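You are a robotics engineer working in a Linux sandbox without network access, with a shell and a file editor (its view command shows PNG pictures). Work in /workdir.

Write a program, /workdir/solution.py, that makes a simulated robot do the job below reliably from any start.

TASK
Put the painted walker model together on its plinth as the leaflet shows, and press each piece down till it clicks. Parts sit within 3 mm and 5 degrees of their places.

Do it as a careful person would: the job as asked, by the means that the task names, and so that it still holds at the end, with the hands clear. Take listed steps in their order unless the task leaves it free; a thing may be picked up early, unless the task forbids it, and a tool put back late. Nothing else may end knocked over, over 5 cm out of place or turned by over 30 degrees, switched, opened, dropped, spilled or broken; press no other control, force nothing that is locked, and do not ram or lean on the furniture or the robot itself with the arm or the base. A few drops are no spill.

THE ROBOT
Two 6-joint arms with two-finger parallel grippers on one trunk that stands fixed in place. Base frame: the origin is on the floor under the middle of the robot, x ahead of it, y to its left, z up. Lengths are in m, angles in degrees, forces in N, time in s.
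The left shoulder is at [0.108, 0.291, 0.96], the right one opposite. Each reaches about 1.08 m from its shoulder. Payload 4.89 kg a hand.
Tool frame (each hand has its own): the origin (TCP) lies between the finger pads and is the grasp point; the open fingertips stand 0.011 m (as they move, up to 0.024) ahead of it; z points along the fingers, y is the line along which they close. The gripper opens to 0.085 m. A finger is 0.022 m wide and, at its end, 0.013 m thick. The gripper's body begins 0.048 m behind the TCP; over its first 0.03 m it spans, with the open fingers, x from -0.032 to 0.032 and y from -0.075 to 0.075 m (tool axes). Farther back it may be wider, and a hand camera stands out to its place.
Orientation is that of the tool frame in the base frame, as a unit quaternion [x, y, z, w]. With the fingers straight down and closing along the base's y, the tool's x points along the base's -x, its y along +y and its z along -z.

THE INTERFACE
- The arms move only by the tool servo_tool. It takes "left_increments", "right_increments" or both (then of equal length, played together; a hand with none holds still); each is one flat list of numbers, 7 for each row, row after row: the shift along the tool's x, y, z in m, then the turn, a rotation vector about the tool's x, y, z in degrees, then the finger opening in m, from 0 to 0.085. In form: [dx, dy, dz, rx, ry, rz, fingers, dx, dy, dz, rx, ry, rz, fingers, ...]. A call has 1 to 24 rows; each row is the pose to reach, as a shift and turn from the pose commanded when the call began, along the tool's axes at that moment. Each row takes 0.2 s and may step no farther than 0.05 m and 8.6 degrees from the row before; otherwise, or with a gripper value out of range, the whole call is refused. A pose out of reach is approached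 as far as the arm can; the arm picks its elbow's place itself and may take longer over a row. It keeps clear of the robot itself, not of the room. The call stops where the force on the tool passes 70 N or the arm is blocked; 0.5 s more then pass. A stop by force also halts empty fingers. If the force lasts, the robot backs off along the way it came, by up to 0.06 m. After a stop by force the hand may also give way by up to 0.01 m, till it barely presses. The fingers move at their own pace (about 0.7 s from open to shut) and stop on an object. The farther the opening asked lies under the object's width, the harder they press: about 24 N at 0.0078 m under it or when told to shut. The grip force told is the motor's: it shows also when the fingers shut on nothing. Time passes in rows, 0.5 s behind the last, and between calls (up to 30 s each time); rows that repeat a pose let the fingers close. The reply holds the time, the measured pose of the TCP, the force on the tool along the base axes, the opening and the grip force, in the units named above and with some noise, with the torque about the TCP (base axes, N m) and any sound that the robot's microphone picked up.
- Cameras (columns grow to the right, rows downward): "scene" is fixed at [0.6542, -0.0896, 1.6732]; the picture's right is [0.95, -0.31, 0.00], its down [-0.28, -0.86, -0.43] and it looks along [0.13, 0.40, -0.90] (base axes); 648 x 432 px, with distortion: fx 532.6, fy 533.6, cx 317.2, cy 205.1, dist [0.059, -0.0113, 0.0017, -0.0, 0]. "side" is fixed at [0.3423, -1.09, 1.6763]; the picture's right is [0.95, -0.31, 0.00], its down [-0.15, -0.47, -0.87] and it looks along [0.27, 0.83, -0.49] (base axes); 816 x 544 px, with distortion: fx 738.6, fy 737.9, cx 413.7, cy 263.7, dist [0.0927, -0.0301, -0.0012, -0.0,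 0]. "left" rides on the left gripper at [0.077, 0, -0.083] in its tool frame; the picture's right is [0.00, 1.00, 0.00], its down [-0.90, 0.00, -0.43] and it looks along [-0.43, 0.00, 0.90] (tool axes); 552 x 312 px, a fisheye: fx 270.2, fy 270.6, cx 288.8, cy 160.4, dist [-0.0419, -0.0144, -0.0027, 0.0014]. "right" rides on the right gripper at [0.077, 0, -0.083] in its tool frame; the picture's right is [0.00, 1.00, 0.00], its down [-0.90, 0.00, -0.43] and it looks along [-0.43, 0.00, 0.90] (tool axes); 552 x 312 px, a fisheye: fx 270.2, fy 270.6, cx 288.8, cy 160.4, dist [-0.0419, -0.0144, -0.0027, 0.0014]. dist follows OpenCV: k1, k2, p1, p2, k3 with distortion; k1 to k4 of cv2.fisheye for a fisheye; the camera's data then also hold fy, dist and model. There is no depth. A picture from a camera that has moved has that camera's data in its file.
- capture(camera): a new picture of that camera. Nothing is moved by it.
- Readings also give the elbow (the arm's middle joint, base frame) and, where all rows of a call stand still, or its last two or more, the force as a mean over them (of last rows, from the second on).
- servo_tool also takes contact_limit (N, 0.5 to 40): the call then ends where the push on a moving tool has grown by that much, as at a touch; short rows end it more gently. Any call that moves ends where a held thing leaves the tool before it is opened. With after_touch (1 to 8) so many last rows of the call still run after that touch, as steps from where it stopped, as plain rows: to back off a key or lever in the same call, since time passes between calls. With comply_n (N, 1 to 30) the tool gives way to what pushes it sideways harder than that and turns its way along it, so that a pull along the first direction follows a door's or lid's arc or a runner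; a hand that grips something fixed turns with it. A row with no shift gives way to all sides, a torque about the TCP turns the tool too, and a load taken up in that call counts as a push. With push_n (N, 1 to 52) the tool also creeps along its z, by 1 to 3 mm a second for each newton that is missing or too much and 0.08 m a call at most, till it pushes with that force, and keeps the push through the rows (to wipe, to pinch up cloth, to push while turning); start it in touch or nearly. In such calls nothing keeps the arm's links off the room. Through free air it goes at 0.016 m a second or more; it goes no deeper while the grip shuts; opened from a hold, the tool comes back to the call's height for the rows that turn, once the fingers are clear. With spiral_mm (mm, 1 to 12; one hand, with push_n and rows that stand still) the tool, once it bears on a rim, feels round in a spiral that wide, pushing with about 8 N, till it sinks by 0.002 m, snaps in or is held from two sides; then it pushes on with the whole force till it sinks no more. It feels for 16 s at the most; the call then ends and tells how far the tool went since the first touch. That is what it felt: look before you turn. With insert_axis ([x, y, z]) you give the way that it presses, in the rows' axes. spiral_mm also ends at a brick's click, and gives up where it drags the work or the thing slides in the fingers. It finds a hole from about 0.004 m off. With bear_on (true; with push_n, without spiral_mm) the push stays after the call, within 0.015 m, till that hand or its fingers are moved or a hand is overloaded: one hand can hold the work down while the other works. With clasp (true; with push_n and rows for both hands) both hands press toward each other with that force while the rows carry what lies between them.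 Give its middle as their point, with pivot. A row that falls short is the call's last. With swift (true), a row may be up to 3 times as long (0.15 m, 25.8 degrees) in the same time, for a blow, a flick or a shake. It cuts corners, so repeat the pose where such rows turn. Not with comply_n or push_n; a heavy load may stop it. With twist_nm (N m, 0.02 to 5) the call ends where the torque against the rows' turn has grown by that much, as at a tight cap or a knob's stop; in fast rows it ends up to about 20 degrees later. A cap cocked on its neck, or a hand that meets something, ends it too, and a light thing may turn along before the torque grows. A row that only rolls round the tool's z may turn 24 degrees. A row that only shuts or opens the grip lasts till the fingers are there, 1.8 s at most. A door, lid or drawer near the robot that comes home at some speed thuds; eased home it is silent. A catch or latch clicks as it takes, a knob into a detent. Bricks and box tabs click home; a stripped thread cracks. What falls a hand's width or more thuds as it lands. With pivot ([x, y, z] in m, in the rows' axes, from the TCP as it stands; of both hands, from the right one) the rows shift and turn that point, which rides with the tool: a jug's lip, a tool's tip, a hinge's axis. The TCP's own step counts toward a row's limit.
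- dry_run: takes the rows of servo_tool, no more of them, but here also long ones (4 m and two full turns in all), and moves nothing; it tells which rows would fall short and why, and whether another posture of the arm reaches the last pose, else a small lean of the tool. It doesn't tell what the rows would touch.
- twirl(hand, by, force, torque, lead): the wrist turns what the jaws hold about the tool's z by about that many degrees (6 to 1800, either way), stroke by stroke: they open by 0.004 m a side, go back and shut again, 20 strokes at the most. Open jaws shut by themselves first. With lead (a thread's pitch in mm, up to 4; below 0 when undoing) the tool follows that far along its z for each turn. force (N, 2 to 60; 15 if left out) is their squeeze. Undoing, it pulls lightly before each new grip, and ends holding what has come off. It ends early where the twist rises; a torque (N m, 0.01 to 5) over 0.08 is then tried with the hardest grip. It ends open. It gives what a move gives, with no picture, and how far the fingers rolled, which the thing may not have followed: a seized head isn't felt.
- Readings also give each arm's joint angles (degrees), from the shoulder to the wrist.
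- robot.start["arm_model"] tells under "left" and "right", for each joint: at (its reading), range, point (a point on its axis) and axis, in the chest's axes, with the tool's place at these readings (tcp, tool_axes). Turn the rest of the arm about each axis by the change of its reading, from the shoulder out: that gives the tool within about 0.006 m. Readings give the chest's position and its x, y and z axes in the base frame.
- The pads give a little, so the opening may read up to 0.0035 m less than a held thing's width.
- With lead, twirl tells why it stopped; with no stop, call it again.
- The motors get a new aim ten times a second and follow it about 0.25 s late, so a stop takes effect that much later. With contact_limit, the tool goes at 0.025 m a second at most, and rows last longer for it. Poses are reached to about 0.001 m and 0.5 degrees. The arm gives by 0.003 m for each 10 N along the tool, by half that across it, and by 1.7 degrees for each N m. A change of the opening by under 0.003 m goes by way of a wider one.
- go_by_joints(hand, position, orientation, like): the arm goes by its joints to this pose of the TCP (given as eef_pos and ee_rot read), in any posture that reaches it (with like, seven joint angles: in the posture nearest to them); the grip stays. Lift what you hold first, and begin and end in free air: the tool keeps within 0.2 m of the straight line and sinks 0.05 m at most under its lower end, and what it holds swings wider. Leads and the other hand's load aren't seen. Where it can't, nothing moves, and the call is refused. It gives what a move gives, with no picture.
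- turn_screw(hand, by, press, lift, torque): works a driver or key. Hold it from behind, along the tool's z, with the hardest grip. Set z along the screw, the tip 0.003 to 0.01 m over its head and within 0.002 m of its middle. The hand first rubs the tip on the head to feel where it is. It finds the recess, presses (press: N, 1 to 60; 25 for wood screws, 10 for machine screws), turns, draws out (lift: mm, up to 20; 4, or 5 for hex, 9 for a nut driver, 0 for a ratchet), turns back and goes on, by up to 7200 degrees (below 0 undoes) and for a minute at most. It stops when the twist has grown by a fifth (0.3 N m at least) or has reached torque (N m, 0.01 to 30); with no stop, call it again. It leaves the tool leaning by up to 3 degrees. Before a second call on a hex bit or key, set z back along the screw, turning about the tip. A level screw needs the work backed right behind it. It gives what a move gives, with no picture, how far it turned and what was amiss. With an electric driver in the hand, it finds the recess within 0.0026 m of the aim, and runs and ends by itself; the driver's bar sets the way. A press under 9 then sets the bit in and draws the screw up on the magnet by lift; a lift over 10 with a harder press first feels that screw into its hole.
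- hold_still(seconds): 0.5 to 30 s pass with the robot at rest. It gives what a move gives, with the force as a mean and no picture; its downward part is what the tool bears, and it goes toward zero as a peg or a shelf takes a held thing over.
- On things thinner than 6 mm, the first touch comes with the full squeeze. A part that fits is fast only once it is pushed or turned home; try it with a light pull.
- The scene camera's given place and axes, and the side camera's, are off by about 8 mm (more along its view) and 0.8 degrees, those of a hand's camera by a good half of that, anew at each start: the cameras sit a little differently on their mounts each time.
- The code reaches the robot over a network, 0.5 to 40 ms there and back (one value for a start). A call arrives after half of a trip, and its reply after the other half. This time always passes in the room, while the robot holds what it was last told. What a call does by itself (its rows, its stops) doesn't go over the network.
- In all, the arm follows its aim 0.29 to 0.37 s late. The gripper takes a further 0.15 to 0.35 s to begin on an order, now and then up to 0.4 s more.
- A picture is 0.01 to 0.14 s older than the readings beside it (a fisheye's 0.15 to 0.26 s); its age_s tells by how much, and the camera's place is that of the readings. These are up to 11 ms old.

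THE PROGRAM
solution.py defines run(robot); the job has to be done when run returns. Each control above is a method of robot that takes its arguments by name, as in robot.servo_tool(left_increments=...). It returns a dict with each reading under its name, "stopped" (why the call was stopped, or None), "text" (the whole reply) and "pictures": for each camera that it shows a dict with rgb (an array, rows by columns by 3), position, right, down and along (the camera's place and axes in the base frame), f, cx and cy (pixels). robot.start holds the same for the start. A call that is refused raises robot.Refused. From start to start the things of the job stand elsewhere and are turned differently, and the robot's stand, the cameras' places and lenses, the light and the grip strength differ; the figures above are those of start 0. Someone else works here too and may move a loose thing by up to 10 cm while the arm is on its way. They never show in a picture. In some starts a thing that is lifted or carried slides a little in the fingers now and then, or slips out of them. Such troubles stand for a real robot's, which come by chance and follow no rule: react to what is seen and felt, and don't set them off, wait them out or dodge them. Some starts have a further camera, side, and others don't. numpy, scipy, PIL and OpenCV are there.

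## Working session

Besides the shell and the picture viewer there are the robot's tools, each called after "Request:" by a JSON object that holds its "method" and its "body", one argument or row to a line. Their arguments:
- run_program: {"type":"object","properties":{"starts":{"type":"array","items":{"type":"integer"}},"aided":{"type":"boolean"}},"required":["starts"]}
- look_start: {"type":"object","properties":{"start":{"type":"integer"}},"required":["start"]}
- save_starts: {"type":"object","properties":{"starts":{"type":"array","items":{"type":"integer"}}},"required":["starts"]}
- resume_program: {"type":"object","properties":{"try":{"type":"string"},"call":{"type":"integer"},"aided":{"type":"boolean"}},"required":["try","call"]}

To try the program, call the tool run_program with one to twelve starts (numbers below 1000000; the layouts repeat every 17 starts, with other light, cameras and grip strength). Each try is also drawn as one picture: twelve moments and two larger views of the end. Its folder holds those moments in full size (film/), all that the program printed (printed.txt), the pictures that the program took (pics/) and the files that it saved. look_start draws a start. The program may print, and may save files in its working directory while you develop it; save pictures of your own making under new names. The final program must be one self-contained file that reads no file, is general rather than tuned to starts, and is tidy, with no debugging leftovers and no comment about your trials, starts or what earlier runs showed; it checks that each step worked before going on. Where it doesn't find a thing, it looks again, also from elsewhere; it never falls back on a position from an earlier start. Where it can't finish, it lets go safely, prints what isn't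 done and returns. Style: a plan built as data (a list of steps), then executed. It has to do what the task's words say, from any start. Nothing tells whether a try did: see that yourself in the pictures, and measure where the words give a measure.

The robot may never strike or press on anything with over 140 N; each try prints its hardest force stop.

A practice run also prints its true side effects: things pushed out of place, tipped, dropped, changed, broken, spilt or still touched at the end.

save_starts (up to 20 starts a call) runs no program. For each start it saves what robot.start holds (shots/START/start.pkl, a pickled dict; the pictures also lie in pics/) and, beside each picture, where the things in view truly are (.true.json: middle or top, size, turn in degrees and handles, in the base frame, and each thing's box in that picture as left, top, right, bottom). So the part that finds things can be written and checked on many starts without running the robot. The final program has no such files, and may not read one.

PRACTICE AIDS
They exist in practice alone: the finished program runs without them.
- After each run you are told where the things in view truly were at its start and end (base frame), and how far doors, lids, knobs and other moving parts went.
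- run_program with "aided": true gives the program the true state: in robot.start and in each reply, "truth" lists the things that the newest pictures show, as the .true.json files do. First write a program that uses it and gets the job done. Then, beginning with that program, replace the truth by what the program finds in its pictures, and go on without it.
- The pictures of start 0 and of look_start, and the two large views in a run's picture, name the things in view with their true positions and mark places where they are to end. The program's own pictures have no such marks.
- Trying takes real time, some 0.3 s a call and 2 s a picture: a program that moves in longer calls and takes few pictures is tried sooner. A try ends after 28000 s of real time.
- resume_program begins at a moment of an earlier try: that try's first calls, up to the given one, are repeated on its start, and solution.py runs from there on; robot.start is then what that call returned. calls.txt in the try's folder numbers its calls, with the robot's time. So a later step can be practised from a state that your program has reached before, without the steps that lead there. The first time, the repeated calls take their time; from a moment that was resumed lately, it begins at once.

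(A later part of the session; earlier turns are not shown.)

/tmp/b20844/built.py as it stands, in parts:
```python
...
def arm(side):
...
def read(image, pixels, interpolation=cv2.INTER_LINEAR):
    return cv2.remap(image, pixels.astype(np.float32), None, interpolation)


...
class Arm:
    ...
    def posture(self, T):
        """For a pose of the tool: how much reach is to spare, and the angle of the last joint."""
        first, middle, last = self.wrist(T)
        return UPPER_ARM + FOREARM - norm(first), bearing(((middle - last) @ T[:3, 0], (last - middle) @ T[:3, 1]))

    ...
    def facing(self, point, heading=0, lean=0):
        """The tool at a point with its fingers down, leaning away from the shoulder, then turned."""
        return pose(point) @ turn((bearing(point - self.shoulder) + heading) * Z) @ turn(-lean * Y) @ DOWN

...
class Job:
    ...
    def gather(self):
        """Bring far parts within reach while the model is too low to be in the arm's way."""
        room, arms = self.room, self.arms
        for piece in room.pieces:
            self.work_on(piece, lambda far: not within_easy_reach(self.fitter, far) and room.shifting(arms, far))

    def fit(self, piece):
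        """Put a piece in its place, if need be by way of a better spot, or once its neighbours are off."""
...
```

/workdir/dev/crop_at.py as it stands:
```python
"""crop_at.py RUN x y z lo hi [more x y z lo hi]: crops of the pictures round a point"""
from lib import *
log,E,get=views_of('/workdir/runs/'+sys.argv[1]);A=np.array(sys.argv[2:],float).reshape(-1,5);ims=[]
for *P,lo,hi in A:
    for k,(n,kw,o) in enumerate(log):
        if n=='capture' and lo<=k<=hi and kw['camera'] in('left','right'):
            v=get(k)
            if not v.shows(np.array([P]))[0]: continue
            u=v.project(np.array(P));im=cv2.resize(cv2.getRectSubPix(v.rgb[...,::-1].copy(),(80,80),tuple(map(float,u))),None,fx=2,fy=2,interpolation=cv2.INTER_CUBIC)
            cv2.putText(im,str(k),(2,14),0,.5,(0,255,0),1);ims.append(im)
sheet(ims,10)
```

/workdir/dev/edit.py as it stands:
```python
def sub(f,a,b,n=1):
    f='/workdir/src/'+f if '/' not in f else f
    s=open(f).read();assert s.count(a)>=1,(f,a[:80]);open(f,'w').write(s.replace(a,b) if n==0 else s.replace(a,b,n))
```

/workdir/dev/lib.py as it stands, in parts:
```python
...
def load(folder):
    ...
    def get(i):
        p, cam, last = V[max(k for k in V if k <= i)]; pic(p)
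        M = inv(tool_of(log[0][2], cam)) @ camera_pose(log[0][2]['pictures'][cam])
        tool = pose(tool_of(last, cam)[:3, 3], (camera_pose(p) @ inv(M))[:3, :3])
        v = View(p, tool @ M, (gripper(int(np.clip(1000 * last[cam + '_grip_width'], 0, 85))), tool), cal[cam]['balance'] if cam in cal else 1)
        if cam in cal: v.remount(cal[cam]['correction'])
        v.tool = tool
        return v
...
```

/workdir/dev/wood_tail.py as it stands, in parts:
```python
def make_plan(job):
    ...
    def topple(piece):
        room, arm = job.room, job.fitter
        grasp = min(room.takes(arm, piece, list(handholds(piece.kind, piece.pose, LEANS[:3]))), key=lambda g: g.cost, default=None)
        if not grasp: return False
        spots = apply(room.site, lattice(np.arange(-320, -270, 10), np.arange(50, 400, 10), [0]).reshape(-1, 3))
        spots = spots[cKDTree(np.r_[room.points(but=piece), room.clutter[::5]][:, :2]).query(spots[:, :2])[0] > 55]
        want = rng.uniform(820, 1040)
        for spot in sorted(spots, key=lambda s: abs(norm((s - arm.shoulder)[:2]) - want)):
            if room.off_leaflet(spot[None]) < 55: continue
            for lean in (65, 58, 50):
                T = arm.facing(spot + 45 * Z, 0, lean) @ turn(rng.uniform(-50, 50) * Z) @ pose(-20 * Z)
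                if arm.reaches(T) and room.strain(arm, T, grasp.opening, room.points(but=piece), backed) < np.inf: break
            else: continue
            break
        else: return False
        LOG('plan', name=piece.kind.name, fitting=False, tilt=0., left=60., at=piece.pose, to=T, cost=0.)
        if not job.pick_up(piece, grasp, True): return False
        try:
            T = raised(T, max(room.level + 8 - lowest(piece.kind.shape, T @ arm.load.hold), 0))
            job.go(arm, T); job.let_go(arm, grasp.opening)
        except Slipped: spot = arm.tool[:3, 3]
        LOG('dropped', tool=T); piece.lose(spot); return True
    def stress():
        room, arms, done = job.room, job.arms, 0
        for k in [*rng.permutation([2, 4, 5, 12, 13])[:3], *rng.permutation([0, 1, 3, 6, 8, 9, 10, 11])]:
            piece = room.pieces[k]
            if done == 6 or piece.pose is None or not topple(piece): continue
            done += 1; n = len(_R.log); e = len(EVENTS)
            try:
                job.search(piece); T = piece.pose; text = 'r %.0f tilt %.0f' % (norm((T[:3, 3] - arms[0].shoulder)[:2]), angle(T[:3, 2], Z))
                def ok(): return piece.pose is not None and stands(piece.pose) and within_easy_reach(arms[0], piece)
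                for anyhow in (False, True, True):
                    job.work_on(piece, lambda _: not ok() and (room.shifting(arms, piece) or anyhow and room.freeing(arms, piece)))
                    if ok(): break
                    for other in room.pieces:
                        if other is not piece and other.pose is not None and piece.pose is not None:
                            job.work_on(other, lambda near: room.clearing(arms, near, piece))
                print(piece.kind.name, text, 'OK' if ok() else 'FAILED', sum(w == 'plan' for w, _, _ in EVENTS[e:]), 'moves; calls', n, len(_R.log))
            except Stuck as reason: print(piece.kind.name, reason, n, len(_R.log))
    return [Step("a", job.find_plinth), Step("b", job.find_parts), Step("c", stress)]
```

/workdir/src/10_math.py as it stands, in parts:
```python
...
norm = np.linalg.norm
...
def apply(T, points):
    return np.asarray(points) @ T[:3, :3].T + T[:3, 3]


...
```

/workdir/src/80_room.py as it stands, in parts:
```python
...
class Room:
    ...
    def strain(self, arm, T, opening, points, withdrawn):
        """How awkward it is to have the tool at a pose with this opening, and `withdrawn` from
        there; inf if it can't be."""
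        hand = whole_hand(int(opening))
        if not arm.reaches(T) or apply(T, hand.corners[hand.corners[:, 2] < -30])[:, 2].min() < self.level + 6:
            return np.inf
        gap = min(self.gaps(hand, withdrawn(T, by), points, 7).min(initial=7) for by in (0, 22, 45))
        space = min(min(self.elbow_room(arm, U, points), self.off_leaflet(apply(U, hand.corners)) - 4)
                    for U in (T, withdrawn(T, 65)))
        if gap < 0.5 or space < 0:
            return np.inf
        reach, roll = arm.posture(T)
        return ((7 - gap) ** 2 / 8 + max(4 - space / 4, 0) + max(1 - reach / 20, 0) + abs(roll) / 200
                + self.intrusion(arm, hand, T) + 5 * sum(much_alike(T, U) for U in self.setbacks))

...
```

```bash
cd /workdir/dev; export OMP_NUM_THREADS=1 OPENBLAS_NUM_THREADS=1; python3 - <<'E'
from edit import sub
sub('80_room.py','''        reach, roll = arm.posture(T)
        return ((7''','''        reach, roll = arm.posture(T)
        intrusion = max(self.intrusion(arm, hand, U) for U in (T, withdrawn(T, 50)))
        return ((7''')
sub('80_room.py','+ self.intrusion(arm, hand, T) + 5 * sum(','+ intrusion + 5 * sum(')
s=open('wood_tail.py').read()
s=s.replace('np.arange(-320, -270, 10), np.arange(50, 400, 10)','np.arange(110, 200, 10), np.arange(20, 230, 10)').replace('[0] > 55]','[0] > 30]')
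s=s.replace('want = rng.uniform(820, 1040)','want = apply(room.site, (170, rng.uniform(60, 200), 0))').replace('abs(norm((s - arm.shoulder)[:2]) - want)','norm(s - want)')
s=s.replace('arm.facing(spot + 45 * Z, 0, lean)','arm.facing(spot + 45 * Z, -60, lean)').replace('backed) < np.inf: break','backed) < 7: break')
s=s.replace('''        for k in [*rng.permutation([2, 4, 5, 12, 13])[:3], *rng.permutation([0, 1, 3, 6, 8, 9, 10, 11])]:''','''        job.gather()
        for piece in room.pieces[:5]: job.fit(piece)
        for k in [*rng.permutation([10, 11]), *rng.permutation([5, 6, 8, 9, 12, 13])]:''').replace('done == 6','done == 4')
s=s.replace('''            except Stuck as reason''','''                job.fit(piece) if k == 5 else None
            except Stuck as reason''') if 0 else s
open('castle_tail.py','w').write(s)
E
sed -n '/def intrusion/,/def easiest/p' ../src/80_room.py; awk 'length>120' ../src/*.py | grep -v '#@'; python3 build.py castle_tail.py
```

```text
    def intrusion(self, arm, hand, T):
        """A cost for reaching into the clutter: mild at its fringe, which may be bare table, and
        steep farther in."""
        spine = arm.spine(T)
        high = self.clutter[self.clutter[:, 2] > spine[:, 2].min() - ARM_RADIUS]
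        count = len(self.gaps(hand, T, self.clutter, 3)) + np.sum(cdist(spine, high).min(0) < ARM_RADIUS)
        return min(np.sqrt(count) / 2, 6) + max(count - 250, 0) / 10

    def is_clear(self, arm, T, points, margin, height):
        """Whether the arm, the hand and its load keep a margin from all, and a height over the table."""
        bodies = [(whole_hand(int(np.clip(max(arm.opening, arm.width), 0, 85))), T)]
        bodies += [(arm.load.shape, T @ arm.load.hold)] if arm.load else []
        corners = np.concatenate([apply(U, shape.corners) for shape, U in bodies])
        return (corners[:, 2].min() > self.level + height
                and min(self.off_leaflet(corners), self.elbow_room(arm, T, points)) > margin
                and not any(len(self.gaps(shape, U, points, margin)) for shape, U in bodies))

    def strain(self, arm, T, opening, points, withdrawn):
        """How awkward it is to have the tool at a pose with this opening, and `withdrawn` from
        there; inf if it can't be."""
        hand = whole_hand(int(opening))
        if not arm.reaches(T) or apply(T, hand.corners[hand.corners[:, 2] < -30])[:, 2].min() < self.level + 6:
            return np.inf
        gap = min(self.gaps(hand, withdrawn(T, by), points, 7).min(initial=7) for by in (0, 22, 45))
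        space = min(min(self.elbow_room(arm, U, points), self.off_leaflet(apply(U, hand.corners)) - 4)
                    for U in (T, withdrawn(T, 65)))
        if gap < 0.5 or space < 0:
            return np.inf
        reach, roll = arm.posture(T)
        intrusion = max(self.intrusion(arm, hand, U) for U in (T, withdrawn(T, 50)))
        return ((7 - gap) ** 2 / 8 + max(4 - space / 4, 0) + max(1 - reach / 20, 0) + abs(roll) / 200
                + intrusion + 5 * sum(much_alike(T, U) for U in self.setbacks))

    def easiest(self, arm, poses, width, margins, points):
1951 lines
```

Request:
{"method": "run_program", "body": {
  "starts": [5,2,16,6],
  "aided": true
}}

```text
start 5: the program ran to its end; ended at 1052 s after 386 calls; force stops 0; side effects: none; picture: runs/032_start5/film.png
truly, at the start (base frame, m): walker plinth middle [0.762, 0.275, 0.763], turned -90.0 degrees; red leg middle [0.946, 0.363, 0.772], turned 65.0 degrees; yellow leg middle [0.795, 0.136, 0.772], turned 15.0 degrees; hip block middle [0.735, 0.403, 0.752], turned -44.0 degrees; green torso middle [0.849, 0.421, 0.762], turned -32.0 degrees; cream cockpit middle [0.99, 0.491, 0.756], turned 103.0 degrees; black engine middle [1.016, 0.199, 0.756], turned -119.0 degrees; copper exhaust pipe middle [0.882, 0.139, 0.759], turned 4.0 degrees; copper exhaust pipe middle [0.682, 0.391, 0.759], turned -168.0 degrees; drill arm middle [0.727, 0.487, 0.769], turned 7.0 degrees; red shoulder dome middle [1.024, 0.413, 0.748], turned 107.0 degrees; claw arm middle [0.903, 0.246, 0.769], turned 115.0 degrees; yellow shoulder dome middle [0.879, 0.056, 0.748], turned -88.0 degrees; white signal pod middle [0.731, 0.091, 0.751], turned -150.0 degrees; radar dish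 middle [0.795, 0.558, 0.75], turned -83.0 degrees; round battlement middle [0.728, 0.01, 0.749], turned -90.0 degrees
truly, at the end (base frame, m): walker plinth middle [0.761, 0.274, 0.763], turned -90.0 degrees; red leg middle [0.759, 0.294, 0.795], turned -90.0 degrees; yellow leg middle [0.759, 0.254, 0.795], turned -91.0 degrees; hip block middle [0.762, 0.274, 0.833], turned -90.0 degrees; green torso middle [0.762, 0.274, 0.861], turned -90.0 degrees; cream cockpit middle [0.793, 0.404, 0.756], turned -30.0 degrees; black engine middle [0.791, 0.274, 0.861], turned 90.0 degrees; copper exhaust pipe middle [0.882, 0.139, 0.759], turned 4.0 degrees; copper exhaust pipe middle [0.682, 0.391, 0.759], turned -168.0 degrees; drill arm middle [0.727, 0.487, 0.769], turned 7.0 degrees; red shoulder dome middle [0.93, 0.333, 0.748], turned -172.0 degrees; claw arm middle [0.933, 0.197, 0.769], turned -90.0 degrees; yellow shoulder dome middle [0.815, 0.121, 0.748], turned 159.0 degrees; white signal pod middle [0.731, 0.091, 0.751], turned -150.0 degrees; radar dish middle [0.795, 0.558, 0.75], turned -83.0 degrees
red dome r 973 tilt 180 OK 2 moves; calls 175 233
yellow dome r 994 tilt 0 OK 1 moves; calls 244 278
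cockpit r 931 tilt 92 OK 1 moves; calls 289 334
claw arm r 952 tilt 93 OK 2 moves; calls 345 385

start 2: the program ran to its end; ended at 808 s after 295 calls; force stops 0; side effects: none; picture: runs/032_start2/film.png
truly, at the start (base frame, m): walker plinth middle [0.712, 0.275, 0.763], turned -90.0 degrees; red leg middle [0.665, 0.465, 0.772], turned -21.0 degrees; yellow leg middle [0.879, 0.07, 0.772], turned 154.0 degrees; hip block middle [0.904, 0.513, 0.752], turned 24.0 degrees; green torso middle [0.835, 0.294, 0.762], turned -94.0 degrees; cream cockpit middle [0.898, 0.126, 0.756], turned 145.0 degrees; black engine middle [0.709, 0.094, 0.756], turned -116.0 degrees; copper exhaust pipe middle [0.623, 0.267, 0.759], turned 8.0 degrees; copper exhaust pipe middle [0.913, 0.203, 0.759], turned -73.0 degrees; drill arm middle [0.829, 0.417, 0.769], turned -140.0 degrees; red shoulder dome middle [0.753, 0.483, 0.748], turned -54.0 degrees; claw arm middle [0.939, 0.259, 0.769], turned 86.0 degrees; yellow shoulder dome middle [0.825, 0.163, 0.748], turned -138.0 degrees; white signal pod middle [0.776, 0.05, 0.751], turned 175.0 degrees; radar dish middle [0.718, 0.405, 0.75], turned 52.0 degrees; portcullis middle [0.735, -0.064, 0.767], turned -90.0 degrees
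truly, at the end (base frame, m): walker plinth middle [0.705, 0.284, 0.763], turned -87.0 degrees; red leg middle [0.702, 0.304, 0.795], turned -87.0 degrees; yellow leg middle [0.704, 0.264, 0.795], turned -86.0 degrees; hip block middle [0.706, 0.284, 0.833], turned -86.0 degrees; green torso middle [0.706, 0.284, 0.861], turned -87.0 degrees; cream cockpit middle [0.898, 0.126, 0.756], turned 145.0 degrees; black engine middle [0.735, 0.286, 0.861], turned -86.0 degrees; copper exhaust pipe middle [0.623, 0.267, 0.759], turned 8.0 degrees; copper exhaust pipe middle [0.913, 0.203, 0.759], turned -73.0 degrees; drill arm middle [0.829, 0.417, 0.769], turned -140.0 degrees; red shoulder dome middle [0.922, 0.082, 0.748], turned -123.0 degrees; claw arm middle [0.851, 0.259, 0.769], turned -90.0 degrees; yellow shoulder dome middle [0.813, 0.101, 0.748], turned 165.0 degrees; white signal pod middle [0.776, 0.05, 0.751], turned 175.0 degrees; radar dish middle [0.839, 0.168, 0.75], turned 124.0 degrees; cork holder middle [0.3, 0.775, 0.868], turned 0.0 degrees
red dome r 926 tilt 0 OK 0 moves; calls 154 174
yellow dome r 820 tilt 0 OK 0 moves; calls 185 204
claw arm r 848 tilt 66 OK 1 moves; calls 216 250
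radar dish r 836 tilt 67 OK 1 moves; calls 263 295

start 16: the program ran to its end; ended at 1098 s after 392 calls; force stops 0; side effects: none; picture: runs/032_start16/film.png
truly, at the start (base frame, m): walker plinth middle [0.694, 0.28, 0.763], turned -86.0 degrees; red leg middle [0.93, 0.418, 0.772], turned -70.0 degrees; yellow leg middle [0.843, 0.109, 0.772], turned -153.0 degrees; hip block middle [0.86, 0.508, 0.752], turned -103.0 degrees; green torso middle [0.832, 0.31, 0.762], turned -150.0 degrees; cream cockpit middle [0.722, 0.515, 0.756], turned 15.0 degrees; black engine middle [0.829, 0.169, 0.756], turned -134.0 degrees; copper exhaust pipe middle [0.697, 0.068, 0.759], turned 152.0 degrees; copper exhaust pipe middle [0.732, 0.161, 0.759], turned 54.0 degrees; drill arm middle [0.933, 0.338, 0.769], turned -21.0 degrees; red shoulder dome middle [0.707, 0.416, 0.748], turned 116.0 degrees; claw arm middle [0.913, 0.199, 0.769], turned 130.0 degrees; yellow shoulder dome middle [0.906, 0.068, 0.748], turned -133.0 degrees; white signal pod middle [0.667, 0.163, 0.751], turned 72.0 degrees; radar dish middle [0.792, 0.435, 0.75], turned -5.0 degrees; portcullis middle [0.735, -0.064, 0.767], turned -90.0 degrees
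truly, at the end (base frame, m): walker plinth middle [0.692, 0.281, 0.763], turned -86.0 degrees; red leg middle [0.688, 0.3, 0.795], turned -86.0 degrees; yellow leg middle [0.691, 0.261, 0.795], turned -86.0 degrees; hip block middle [0.693, 0.281, 0.833], turned 94.0 degrees; green torso middle [0.692, 0.281, 0.861], turned -85.0 degrees; cream cockpit middle [0.722, 0.515, 0.756], turned 15.0 degrees; black engine middle [0.722, 0.283, 0.861], turned 95.0 degrees; copper exhaust pipe middle [0.697, 0.068, 0.759], turned 152.0 degrees; copper exhaust pipe middle [0.732, 0.161, 0.759], turned 54.0 degrees; drill arm middle [0.933, 0.338, 0.769], turned -21.0 degrees; red shoulder dome middle [0.833, 0.037, 0.748], turned -17.0 degrees; claw arm middle [0.848, 0.268, 0.769], turned 180.0 degrees; yellow shoulder dome middle [0.9, 0.114, 0.748], turned 156.0 degrees; white signal pod middle [0.814, 0.356, 0.751], turned 0.0 degrees; radar dish middle [0.876, 0.149, 0.75], turned -106.0 degrees
yellow dome r 893 tilt 0 OK 0 moves; calls 148 168
red dome r 862 tilt 0 OK 0 moves; calls 180 200
signal pod r 823 tilt 90 OK 2 moves; calls 212 279
radar dish the radar dish was not found 291 391

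start 6: the program ran to its end; ended at 1509 s after 527 calls; force stops 0; side effects: none; picture: runs/032_start6/film.png
truly, at the start (base frame, m): walker plinth middle [0.712, 0.272, 0.763], turned -84.0 degrees; red leg middle [0.889, 0.473, 0.772], turned -29.0 degrees; yellow leg middle [0.951, 0.071, 0.772], turned 91.0 degrees; hip block middle [0.806, 0.46, 0.752], turned 26.0 degrees; green torso middle [0.839, 0.3, 0.762], turned -92.0 degrees; cream cockpit middle [0.719, 0.393, 0.756], turned 154.0 degrees; black engine middle [0.676, 0.153, 0.756], turned -10.0 degrees; copper exhaust pipe middle [0.861, 0.211, 0.759], turned 91.0 degrees; copper exhaust pipe middle [0.821, 0.395, 0.759], turned -43.0 degrees; drill arm middle [0.688, 0.519, 0.769], turned -155.0 degrees; red shoulder dome middle [0.938, 0.414, 0.748], turned 18.0 degrees; claw arm middle [0.759, 0.118, 0.769], turned -90.0 degrees; yellow shoulder dome middle [0.842, 0.06, 0.748], turned 179.0 degrees; white signal pod middle [0.765, 0.06, 0.751], turned 166.0 degrees; radar dish middle [0.796, 0.577, 0.75], turned -100.0 degrees; round battlement middle [0.678, 0.01, 0.749], turned -90.0 degrees
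truly, at the end (base frame, m): walker plinth middle [0.709, 0.271, 0.763], turned -84.0 degrees; red leg middle [0.704, 0.29, 0.795], turned -84.0 degrees; yellow leg middle [0.708, 0.251, 0.795], turned -85.0 degrees; hip block middle [0.71, 0.271, 0.833], turned -84.0 degrees; green torso middle [0.709, 0.271, 0.861], turned -84.0 degrees; cream cockpit middle [0.719, 0.393, 0.756], turned 154.0 degrees; black engine middle [0.739, 0.274, 0.861], turned -84.0 degrees; copper exhaust pipe middle [0.861, 0.211, 0.759], turned 91.0 degrees; copper exhaust pipe middle [0.821, 0.395, 0.759], turned -43.0 degrees; drill arm middle [0.688, 0.519, 0.769], turned -155.0 degrees; red shoulder dome middle [0.816, 0.331, 0.748], turned 115.0 degrees; claw arm middle [0.894, 0.336, 0.769], turned -5.0 degrees; yellow shoulder dome middle [0.871, 0.426, 0.748], turned 70.0 degrees; white signal pod middle [0.843, 0.124, 0.751], turned 150.0 degrees; radar dish middle [0.84, 0.163, 0.75], turned 125.0 degrees
red dome r 805 tilt 89 OK 3 moves; calls 157 232
yellow dome r 935 tilt 178 OK 3 moves; calls 243 357
signal pod r 811 tilt 89 OK 1 moves; calls 369 421
radar dish the radar dish was not found 433 526
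```

```bash
cd /workdir/dev; export OMP_NUM_THREADS=1 OPENBLAS_NUM_THREADS=1; timeout 100 python3 ev.py 032_start16 found,plan,slipped,neighbour,closed,missed 280 | cut -c1-200; timeout 100 python3 ev.py 032_start6 found,plan,slipped,neighbour,closed,missed 422 | cut -c1-200; python3 - <<'E'
from lib import *
for r,lo,hi in(('032_start16',291,392),('032_start6',433,527)):
    L=pickle.load(open('/workdir/runs/%s/log.pkl'%r,'rb'));last=None
    for i in range(lo,hi):
        for t in L[i][2].get('truth',[]) if L[i][0]=='capture' else []:
            if 'dish' in t['name'] and t!=last: print(r,i,t);last=t
E
timeout 100 python3 crop_at.py 032_start16 876 149 750 291 330 
```

```text
283 closed w 27.7/27.8 [-0.6 -0.2 -0.3 |0.2 0.2 -0.1] F(0.0 -0.3 0.5)
300 neighbour exhaust pipe [0.3 0.4 0.0 |0.0 -0.0 0.3] r 0.65/0.70
300 neighbour claw arm [0.6 0.3 0.0 |-0.0 -0.0 -0.2] r 0.60/0.60
300 neighbour red dome [-0.2 0.1 0.0 |-0.0 -0.0 0.4] r 0.82/0.82
300 neighbour yellow dome [0.1 0.0 0.0 |-0.0 0.0 1.0] r 0.82/0.81
308 found radar dish 0.23 at (885.0 144.6 762.6) tilt 154 ['0.22@12', '0.18@14', '0.18@4']
352 found radar dish 0.07 at (876.3 1.2 740.8) tilt 0 ['0.07@0', '0.05@80', '0.05@729']
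390 found radar dish 0.07 at (889.7 7.8 740.8) tilt 0 ['0.13@136', '0.12@135', '0.09@91']
425 closed w 26.2/27.8 [-0.4 -0.8 -0.9 |-0.2 -0.1 0.2] F(0.2 -0.5 0.0)
442 neighbour exhaust pipe [-0.1 -0.2 0.0 |0.0 0.0 1.2] r 0.66/0.71
442 neighbour signal pod [-0.1 -0.1 -0.0 |0.0 0.0 -0.2] r 0.63/0.76
450 found radar dish 0.24 at (851.0 159.5 760.5) tilt 137 ['0.23@0', '0.20@13', '0.16@16']
484 found radar dish 0.08 at (878.9 1.1 740.4) tilt 0 ['0.08@0', '0.07@14', '0.07@861']
525 found radar dish 0.03 at (896.5 -161.6 740.4) tilt 0 ['0.10@336', '0.10@332', '0.08@331']
032_start16 292 {'name': 'radar dish', 'centre': [0.876, 0.149, 0.75], 'size': [0.028, 0.028, 0.02], 'yaw': -106.0, 'tilt': 68, 'foot_top_z': [0.728, 0.772]}
032_start6 434 {'name': 'radar dish', 'centre': [0.84, 0.163, 0.75], 'size': [0.028, 0.028, 0.02], 'yaw': 125.0, 'tilt': 68, 'foot_top_z': [0.728, 0.772]}
```

View /workdir/v/a.png

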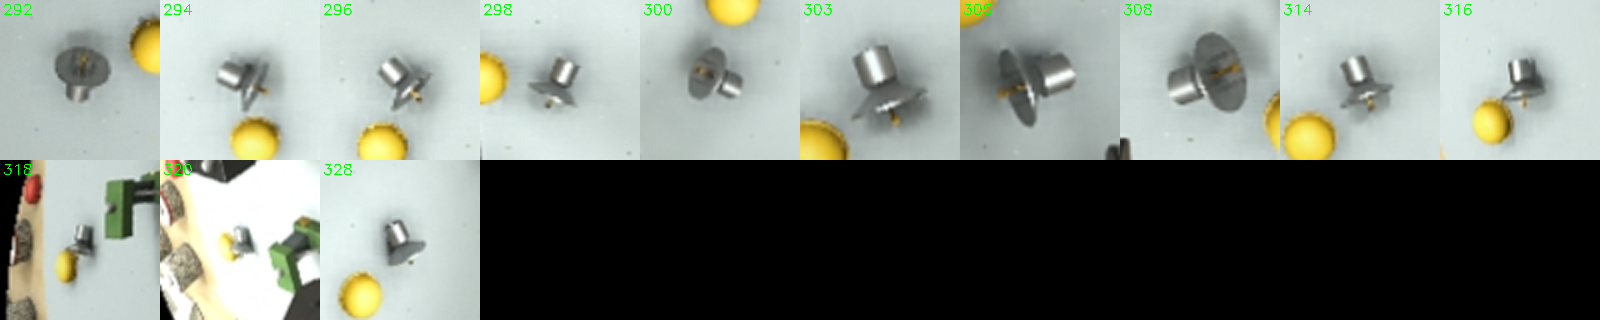

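```bash
cd /workdir; ls; ls dev src; wc -l src/* solution.py; ls -d tries/* 2>/dev/null | tail -20
```

```text
dev
pics
runs
shots
solution.py
src
start0
v
dev:
base.py
build.py
cache_011_start0.pkl
cache_011_start11.pkl
cache_011_start13.pkl
cache_011_start2.pkl
cache_012_start21.pkl
cache_012_start22.pkl
cache_012_start24.pkl
cache_012_start25.pkl
cache_012_start26.pkl
cache_012_start27.pkl
cache_012_start29.pkl
cache_012_start30.pkl
cache_013_start29.pkl
cache_013_start34.pkl
cache_013_start35.pkl
cache_013_start36.pkl
cache_013_start37.pkl
cache_013_start45.pkl
cache_013_start48.pkl
cache_013_start49.pkl
cache_013_start50.pkl
calib.py
cam.py
castle_tail.py
clut_025_start1019.npy
clut_025_start1020.npy
clut_025_start1021.npy
clut_025_start1022.npy
clut_025_start1023.npy
clut_025_start1024.npy
clut_025_start1025.npy
clut_025_start1026.npy
clut_025_start1027.npy
clut_025_start1028.npy
clut_028_start12.npy
clut_028_start13.npy
clut_028_start4.npy
clut_028_start5.npy
clut_028_start7.npy
clut_028_start9.npy
clut_029_start0.npy
clut_029_start10.npy
clut_029_start13.npy
clut_029_start21.npy
clut_029_start29.npy
clut_029_start7.npy
clut_030_start14.npy
clut_030_start21.npy
clut_030_start3.npy
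clut_030_start9.npy
cock1050.pkl
crop_at.py
crop_fin.py
crops.py
data.py
dome_tail.py
drop_tail.py
edit.py
ev.py
far_tail.py
final_021.py
final_026.py
final_027.py
final_031.py
find.pkl
fitm.py
fitted.json
fix11.npy
fix16.npy
forget_tail.py
geo.py
glow_search_0_0.pkl
glow_search_18_6.pkl
glow_survey_0_0.pkl
glow_survey_18_6.pkl
held_tail.py
holds.pkl
holds2.pkl
hov.py
j1001.py
leaf.py
leaflets.pkl
lib.py
memwatch.sh
mkresume.py
models.py
odd.py
pics.py
rec_tail.py
recal_011_start0.pkl
recal_011_start11.pkl
recal_011_start13.pkl
recal_011_start2.pkl
recal_012_start21.pkl
recal_012_start22.pkl
recal_012_start24.pkl
recal_012_start25.pkl
recal_012_start26.pkl
recal_012_start27.pkl
recal_012_start29.pkl
recal_012_start30.pkl
recal_013_start29.pkl
recal_013_start34.pkl
recal_013_start35.pkl
recal_013_start36.pkl
recal_013_start37.pkl
recal_013_start45.pkl
recal_013_start48.pkl
recal_013_start49.pkl
recal_013_start50.pkl
replay.py
resume_tail.py
src_011
src_012
src_013
src_016
src_017
src_021
src_025
src_027
src_029
src_031
state.py
survey_fit.pkl
t_1001.py
t_27.py
t_7.py
t_area.py
t_b.py
t_bal.py
t_bounce.py
t_bounce2.py
t_cal.py
t_cal2.py
t_cal3.py
t_cal4.py
t_cal5.py
t_cal6.py
t_cal7.py
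t_clut.py
t_clut2.py
t_cock.py
t_cone.py
t_conf.py
t_conf2.py
t_dish.py
t_dish7.py
t_dome.py
t_fall.py
t_far.py
t_find.py
t_fit.py
t_flip.py
t_gen.py
t_glow.py
t_glow2.py
t_hand.py
t_held.py
t_hem.py
t_hold.py
t_hold2.py
t_hold3.py
t_hover.py
t_hv.py
t_lay.py
t_leaf.py
t_leg.py
t_low.py
t_mem.py
t_place.py
t_plan.py
t_play.py
t_plinth.py
t_rank.py
t_re.py
t_re2.py
t_re3.py
t_reach.py
t_reach2.py
t_reach3.py
t_reach4.py
t_roll.py
t_shift.py
t_size.py
t_slide.py
t_surv.py
t_sym.py
t_terms2.py
t_tone.py
t_tone2.py
t_tour.py
t_trace.py
t_tries.py
t_tumble.py
t_var.py
t_w.py
t_w2.py
t_wood.py
terms.py
tones.pkl
wood.pkl
wood_tail.py

src:
10_math.py
20_shape.py
30_parts.py
35_kit.py
40_hand.py
50_view.py
60_find.py
70_arm.py
80_room.py
90_job.py
    67 src/10_math.py
   143 src/20_shape.py
    82 src/30_parts.py
    84 src/35_kit.py
    33 src/40_hand.py
   229 src/50_view.py
   242 src/60_find.py
   146 src/70_arm.py
   337 src/80_room.py
   514 src/90_job.py
  1951 solution.py
  3828 total
```

```bash
cd /workdir/dev; cat replay.py; echo ------; cat terms.py; echo ------; cat t_dish7.py; echo -----; cat build.py
```

```text
"""a Job with a run's knowledge, for offline searches on its pictures"""
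from state import *
import built
def job_at(folder,upto):
    room,arms,cur=state(folder,upto);log,E,get=views_of('/workdir/runs/'+folder)
    job=Job.__new__(Job);job.room,job.arms=room,arms
    caps=[i for i,(n,kw,o) in enumerate(log) if n=='capture' and kw['camera'] in('left','right')]
    cal=[i for w,i,d in E if w=='calibrated'][0];plan=[i for w,i,d in E if w=='plan'][0]
    job.first_views=[get(i) for i in caps if i<=cal][-9:]
    r0=state(folder,plan-0.5)[0] if 0 else None
    first=Room();first.plinth=room.plinth
    for w,i,d in E:
        if w=='plan':break
        if w=='found':
            p=min((p for p in first.pieces if p.kind.name==d['name']),key=lambda p:p.pose is not None);p.pose=d['pose']
            room.pieces[first.pieces.index(p)].rating=d['rating']
    job.first_places=cKDTree(first.points());job.kinds_seen={p.kind for p in first.pieces}
    def identify(pieces,sightings,views):
        job.last=sorted(sightings,key=lambda s:-s.rating);return share_out(sightings,pieces)[0]
    job.identify=identify
    return job,cur,(lambda a,b:[get(i) for i in caps if a<=i<=b])
def show(job,n=5):
    shown=[]
    for s in job.last:
        if len(shown)<n and all(norm(s.middle-o.middle)>20 or (o is job.last[0] and len(shown)<2) for o in shown):
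            shown.append(s);print('   %.2f'%s.rating,np.round(getattr(s,'raw',0),2),s.middle.round(),'tilt %.0f'%angle(s.pose[:3,2],Z))
------
from lib import *
KINDS={k.name:k for k,_ in LEAFLET}
def terms(shape,T,views,others,samples=None):
    edges,colours=np.zeros(2),{}
    for view in views:
        points,ways,weights=edges_in(view,shape,T,others)
        if not len(points): continue
        sharp=(200/norm(apply(T,shape.middle)-view.eye))**2;pixels=view.project(points)
        u,v=unit(view.project(points+.1*ways)-pixels).T
        r=(view.streaks(pixels)*np.c_[v*v-u*u,-2*u*v]).sum(1);edges+=sharp*np.array([weights@r,weights.sum()])
        points,faces=shape.skin(apply(inv(T),view.eye),max(2,shape.radius/16));shown=view.shows(apply(T,points),others)
        if shown.any():
            tone=np.array(tones(view.colours(view.project(apply(T,points[shown]))[None])[0]))
            paints,up=shape.paints[faces[shown]],np.clip(shape.normals[faces[shown]]@T[2,:3],0,1)
            for p in set(paints):
                own=paints==p;colours[p]=colours.get(p,0)+sharp*np.array([likeness(tone[:,own],p,up[own]).sum(),own.sum()])
                if samples is not None: samples.setdefault(str(p),[]).append(np.c_[tone[:,own].T,up[own]])
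    m,a=np.array(list(colours.values())).T
    return edges[0]/edges[1],np.exp(np.average(np.log(.05+.95*m/a),weights=np.sqrt(a))),{str(p):c[0]/c[1] for p,c in colours.items()}
def founds(folder):
    log,E,get=views_of(folder);caps=[k for k,(n,kw,o) in enumerate(log) if n=='capture' and kw['camera'] in('left','right')]
    cal=[i for w,i,d in E if w=='calibrated'][0];lo=[k for k in caps if k<=cal][-9];first=[i for w,i,d in E if w=='found'][0];cache={}
    for w,i,d in E:
        if w in('slipped','missed','released','pregrasp'): lo=i+1
        if w=='found':
            for k in caps:
                if lo<=k<=i and k not in cache: cache[k]=get(k)
            yield i,i==first,d,[cache[k] for k in caps if lo<=k<=i]
if __name__=='__main__':
    out=[]
    for f in sum((sorted(glob.glob('/workdir/runs/'+a+'*')) for a in sys.argv[2:]),[]):
        try:
            L=list(founds(f))
        except Exception as e: print(f,repr(e));continue
        th=[(KINDS[d['name']].shape,d['pose']) for i,first,d,V in L if first]
        for i,first,d,V in L:
            k=KINDS[d['name']];s=Sighting(k,d['pose']);S={};others=[t for t in th if t[1] is not d['pose']] if first else []
            vs=s.nearest(V,others)
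            if vs: out.append((f[14:],i,first,d['name'],angle(d['pose'][:3,2],Z),d['rating'],*terms(k.shape,d['pose'],vs,others,S),{p:np.vstack(x) for p,x in S.items()}))
    pickle.dump(out,open(sys.argv[1],'wb'))
------
from replay import *
from terms import terms
job,cur,views=job_at('028_start7',245);cur.pose=None;T=pickle.load(open('wood.pkl','rb'))[1];V=views(234,246)
ov=Overview(V,pose((1016,434,741)),(150,150));g=sorted(((sc,U) for r in DISH.falls for sc,U in ov.guesses(DISH.shape,r,360,24)),key=lambda g:-g[0])
print([(n,round(float(sc),3),round(angle(U[:3,2],T[:3,2]))) for n,(sc,U) in enumerate(g) if norm(apply(U,DISH.shape.middle)-apply(T,DISH.shape.middle))<12],g[0][0])
job.search_in(cur,V,pose((1016,434,741)),(150,150),9);show(job)
for W in(V,views(234,261)):
    s=Sighting(DISH,T,ASKEW).examine(W,[],around(2));print(s.rating,angle(s.pose[:3,2],Z),s.middle,terms(DISH.shape,s.pose,s.nearest(W,[]),[]))
ims=[]
for v in views(234,261):
    u=v.project(s.middle)
    if v.shows(s.middle[None])[0]: ims.append(cv2.getRectSubPix(draw(v,[(DISH.shape,s.pose)],4),(300,300),tuple(map(float,4*u))))
sheet(ims,5)
-----
import glob, re, sys
src = ''.join(open(f).read() for f in sorted(glob.glob('/workdir/src/[0-9]*.py')))
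if 'final' in sys.argv:
    src = re.sub(r'(?m)^ *#@.*\n', '', src)
else:
    src = re.sub(r'(?m)^( *)#@ ', r'\1', src) + open('/workdir/dev/rec_tail.py').read()
    for extra in sys.argv[1:]: src += open(extra).read()
compile(src, 'solution.py', 'exec')
open('/workdir/solution.py', 'w').write(src)
print(src.count('\n'), 'lines')
```

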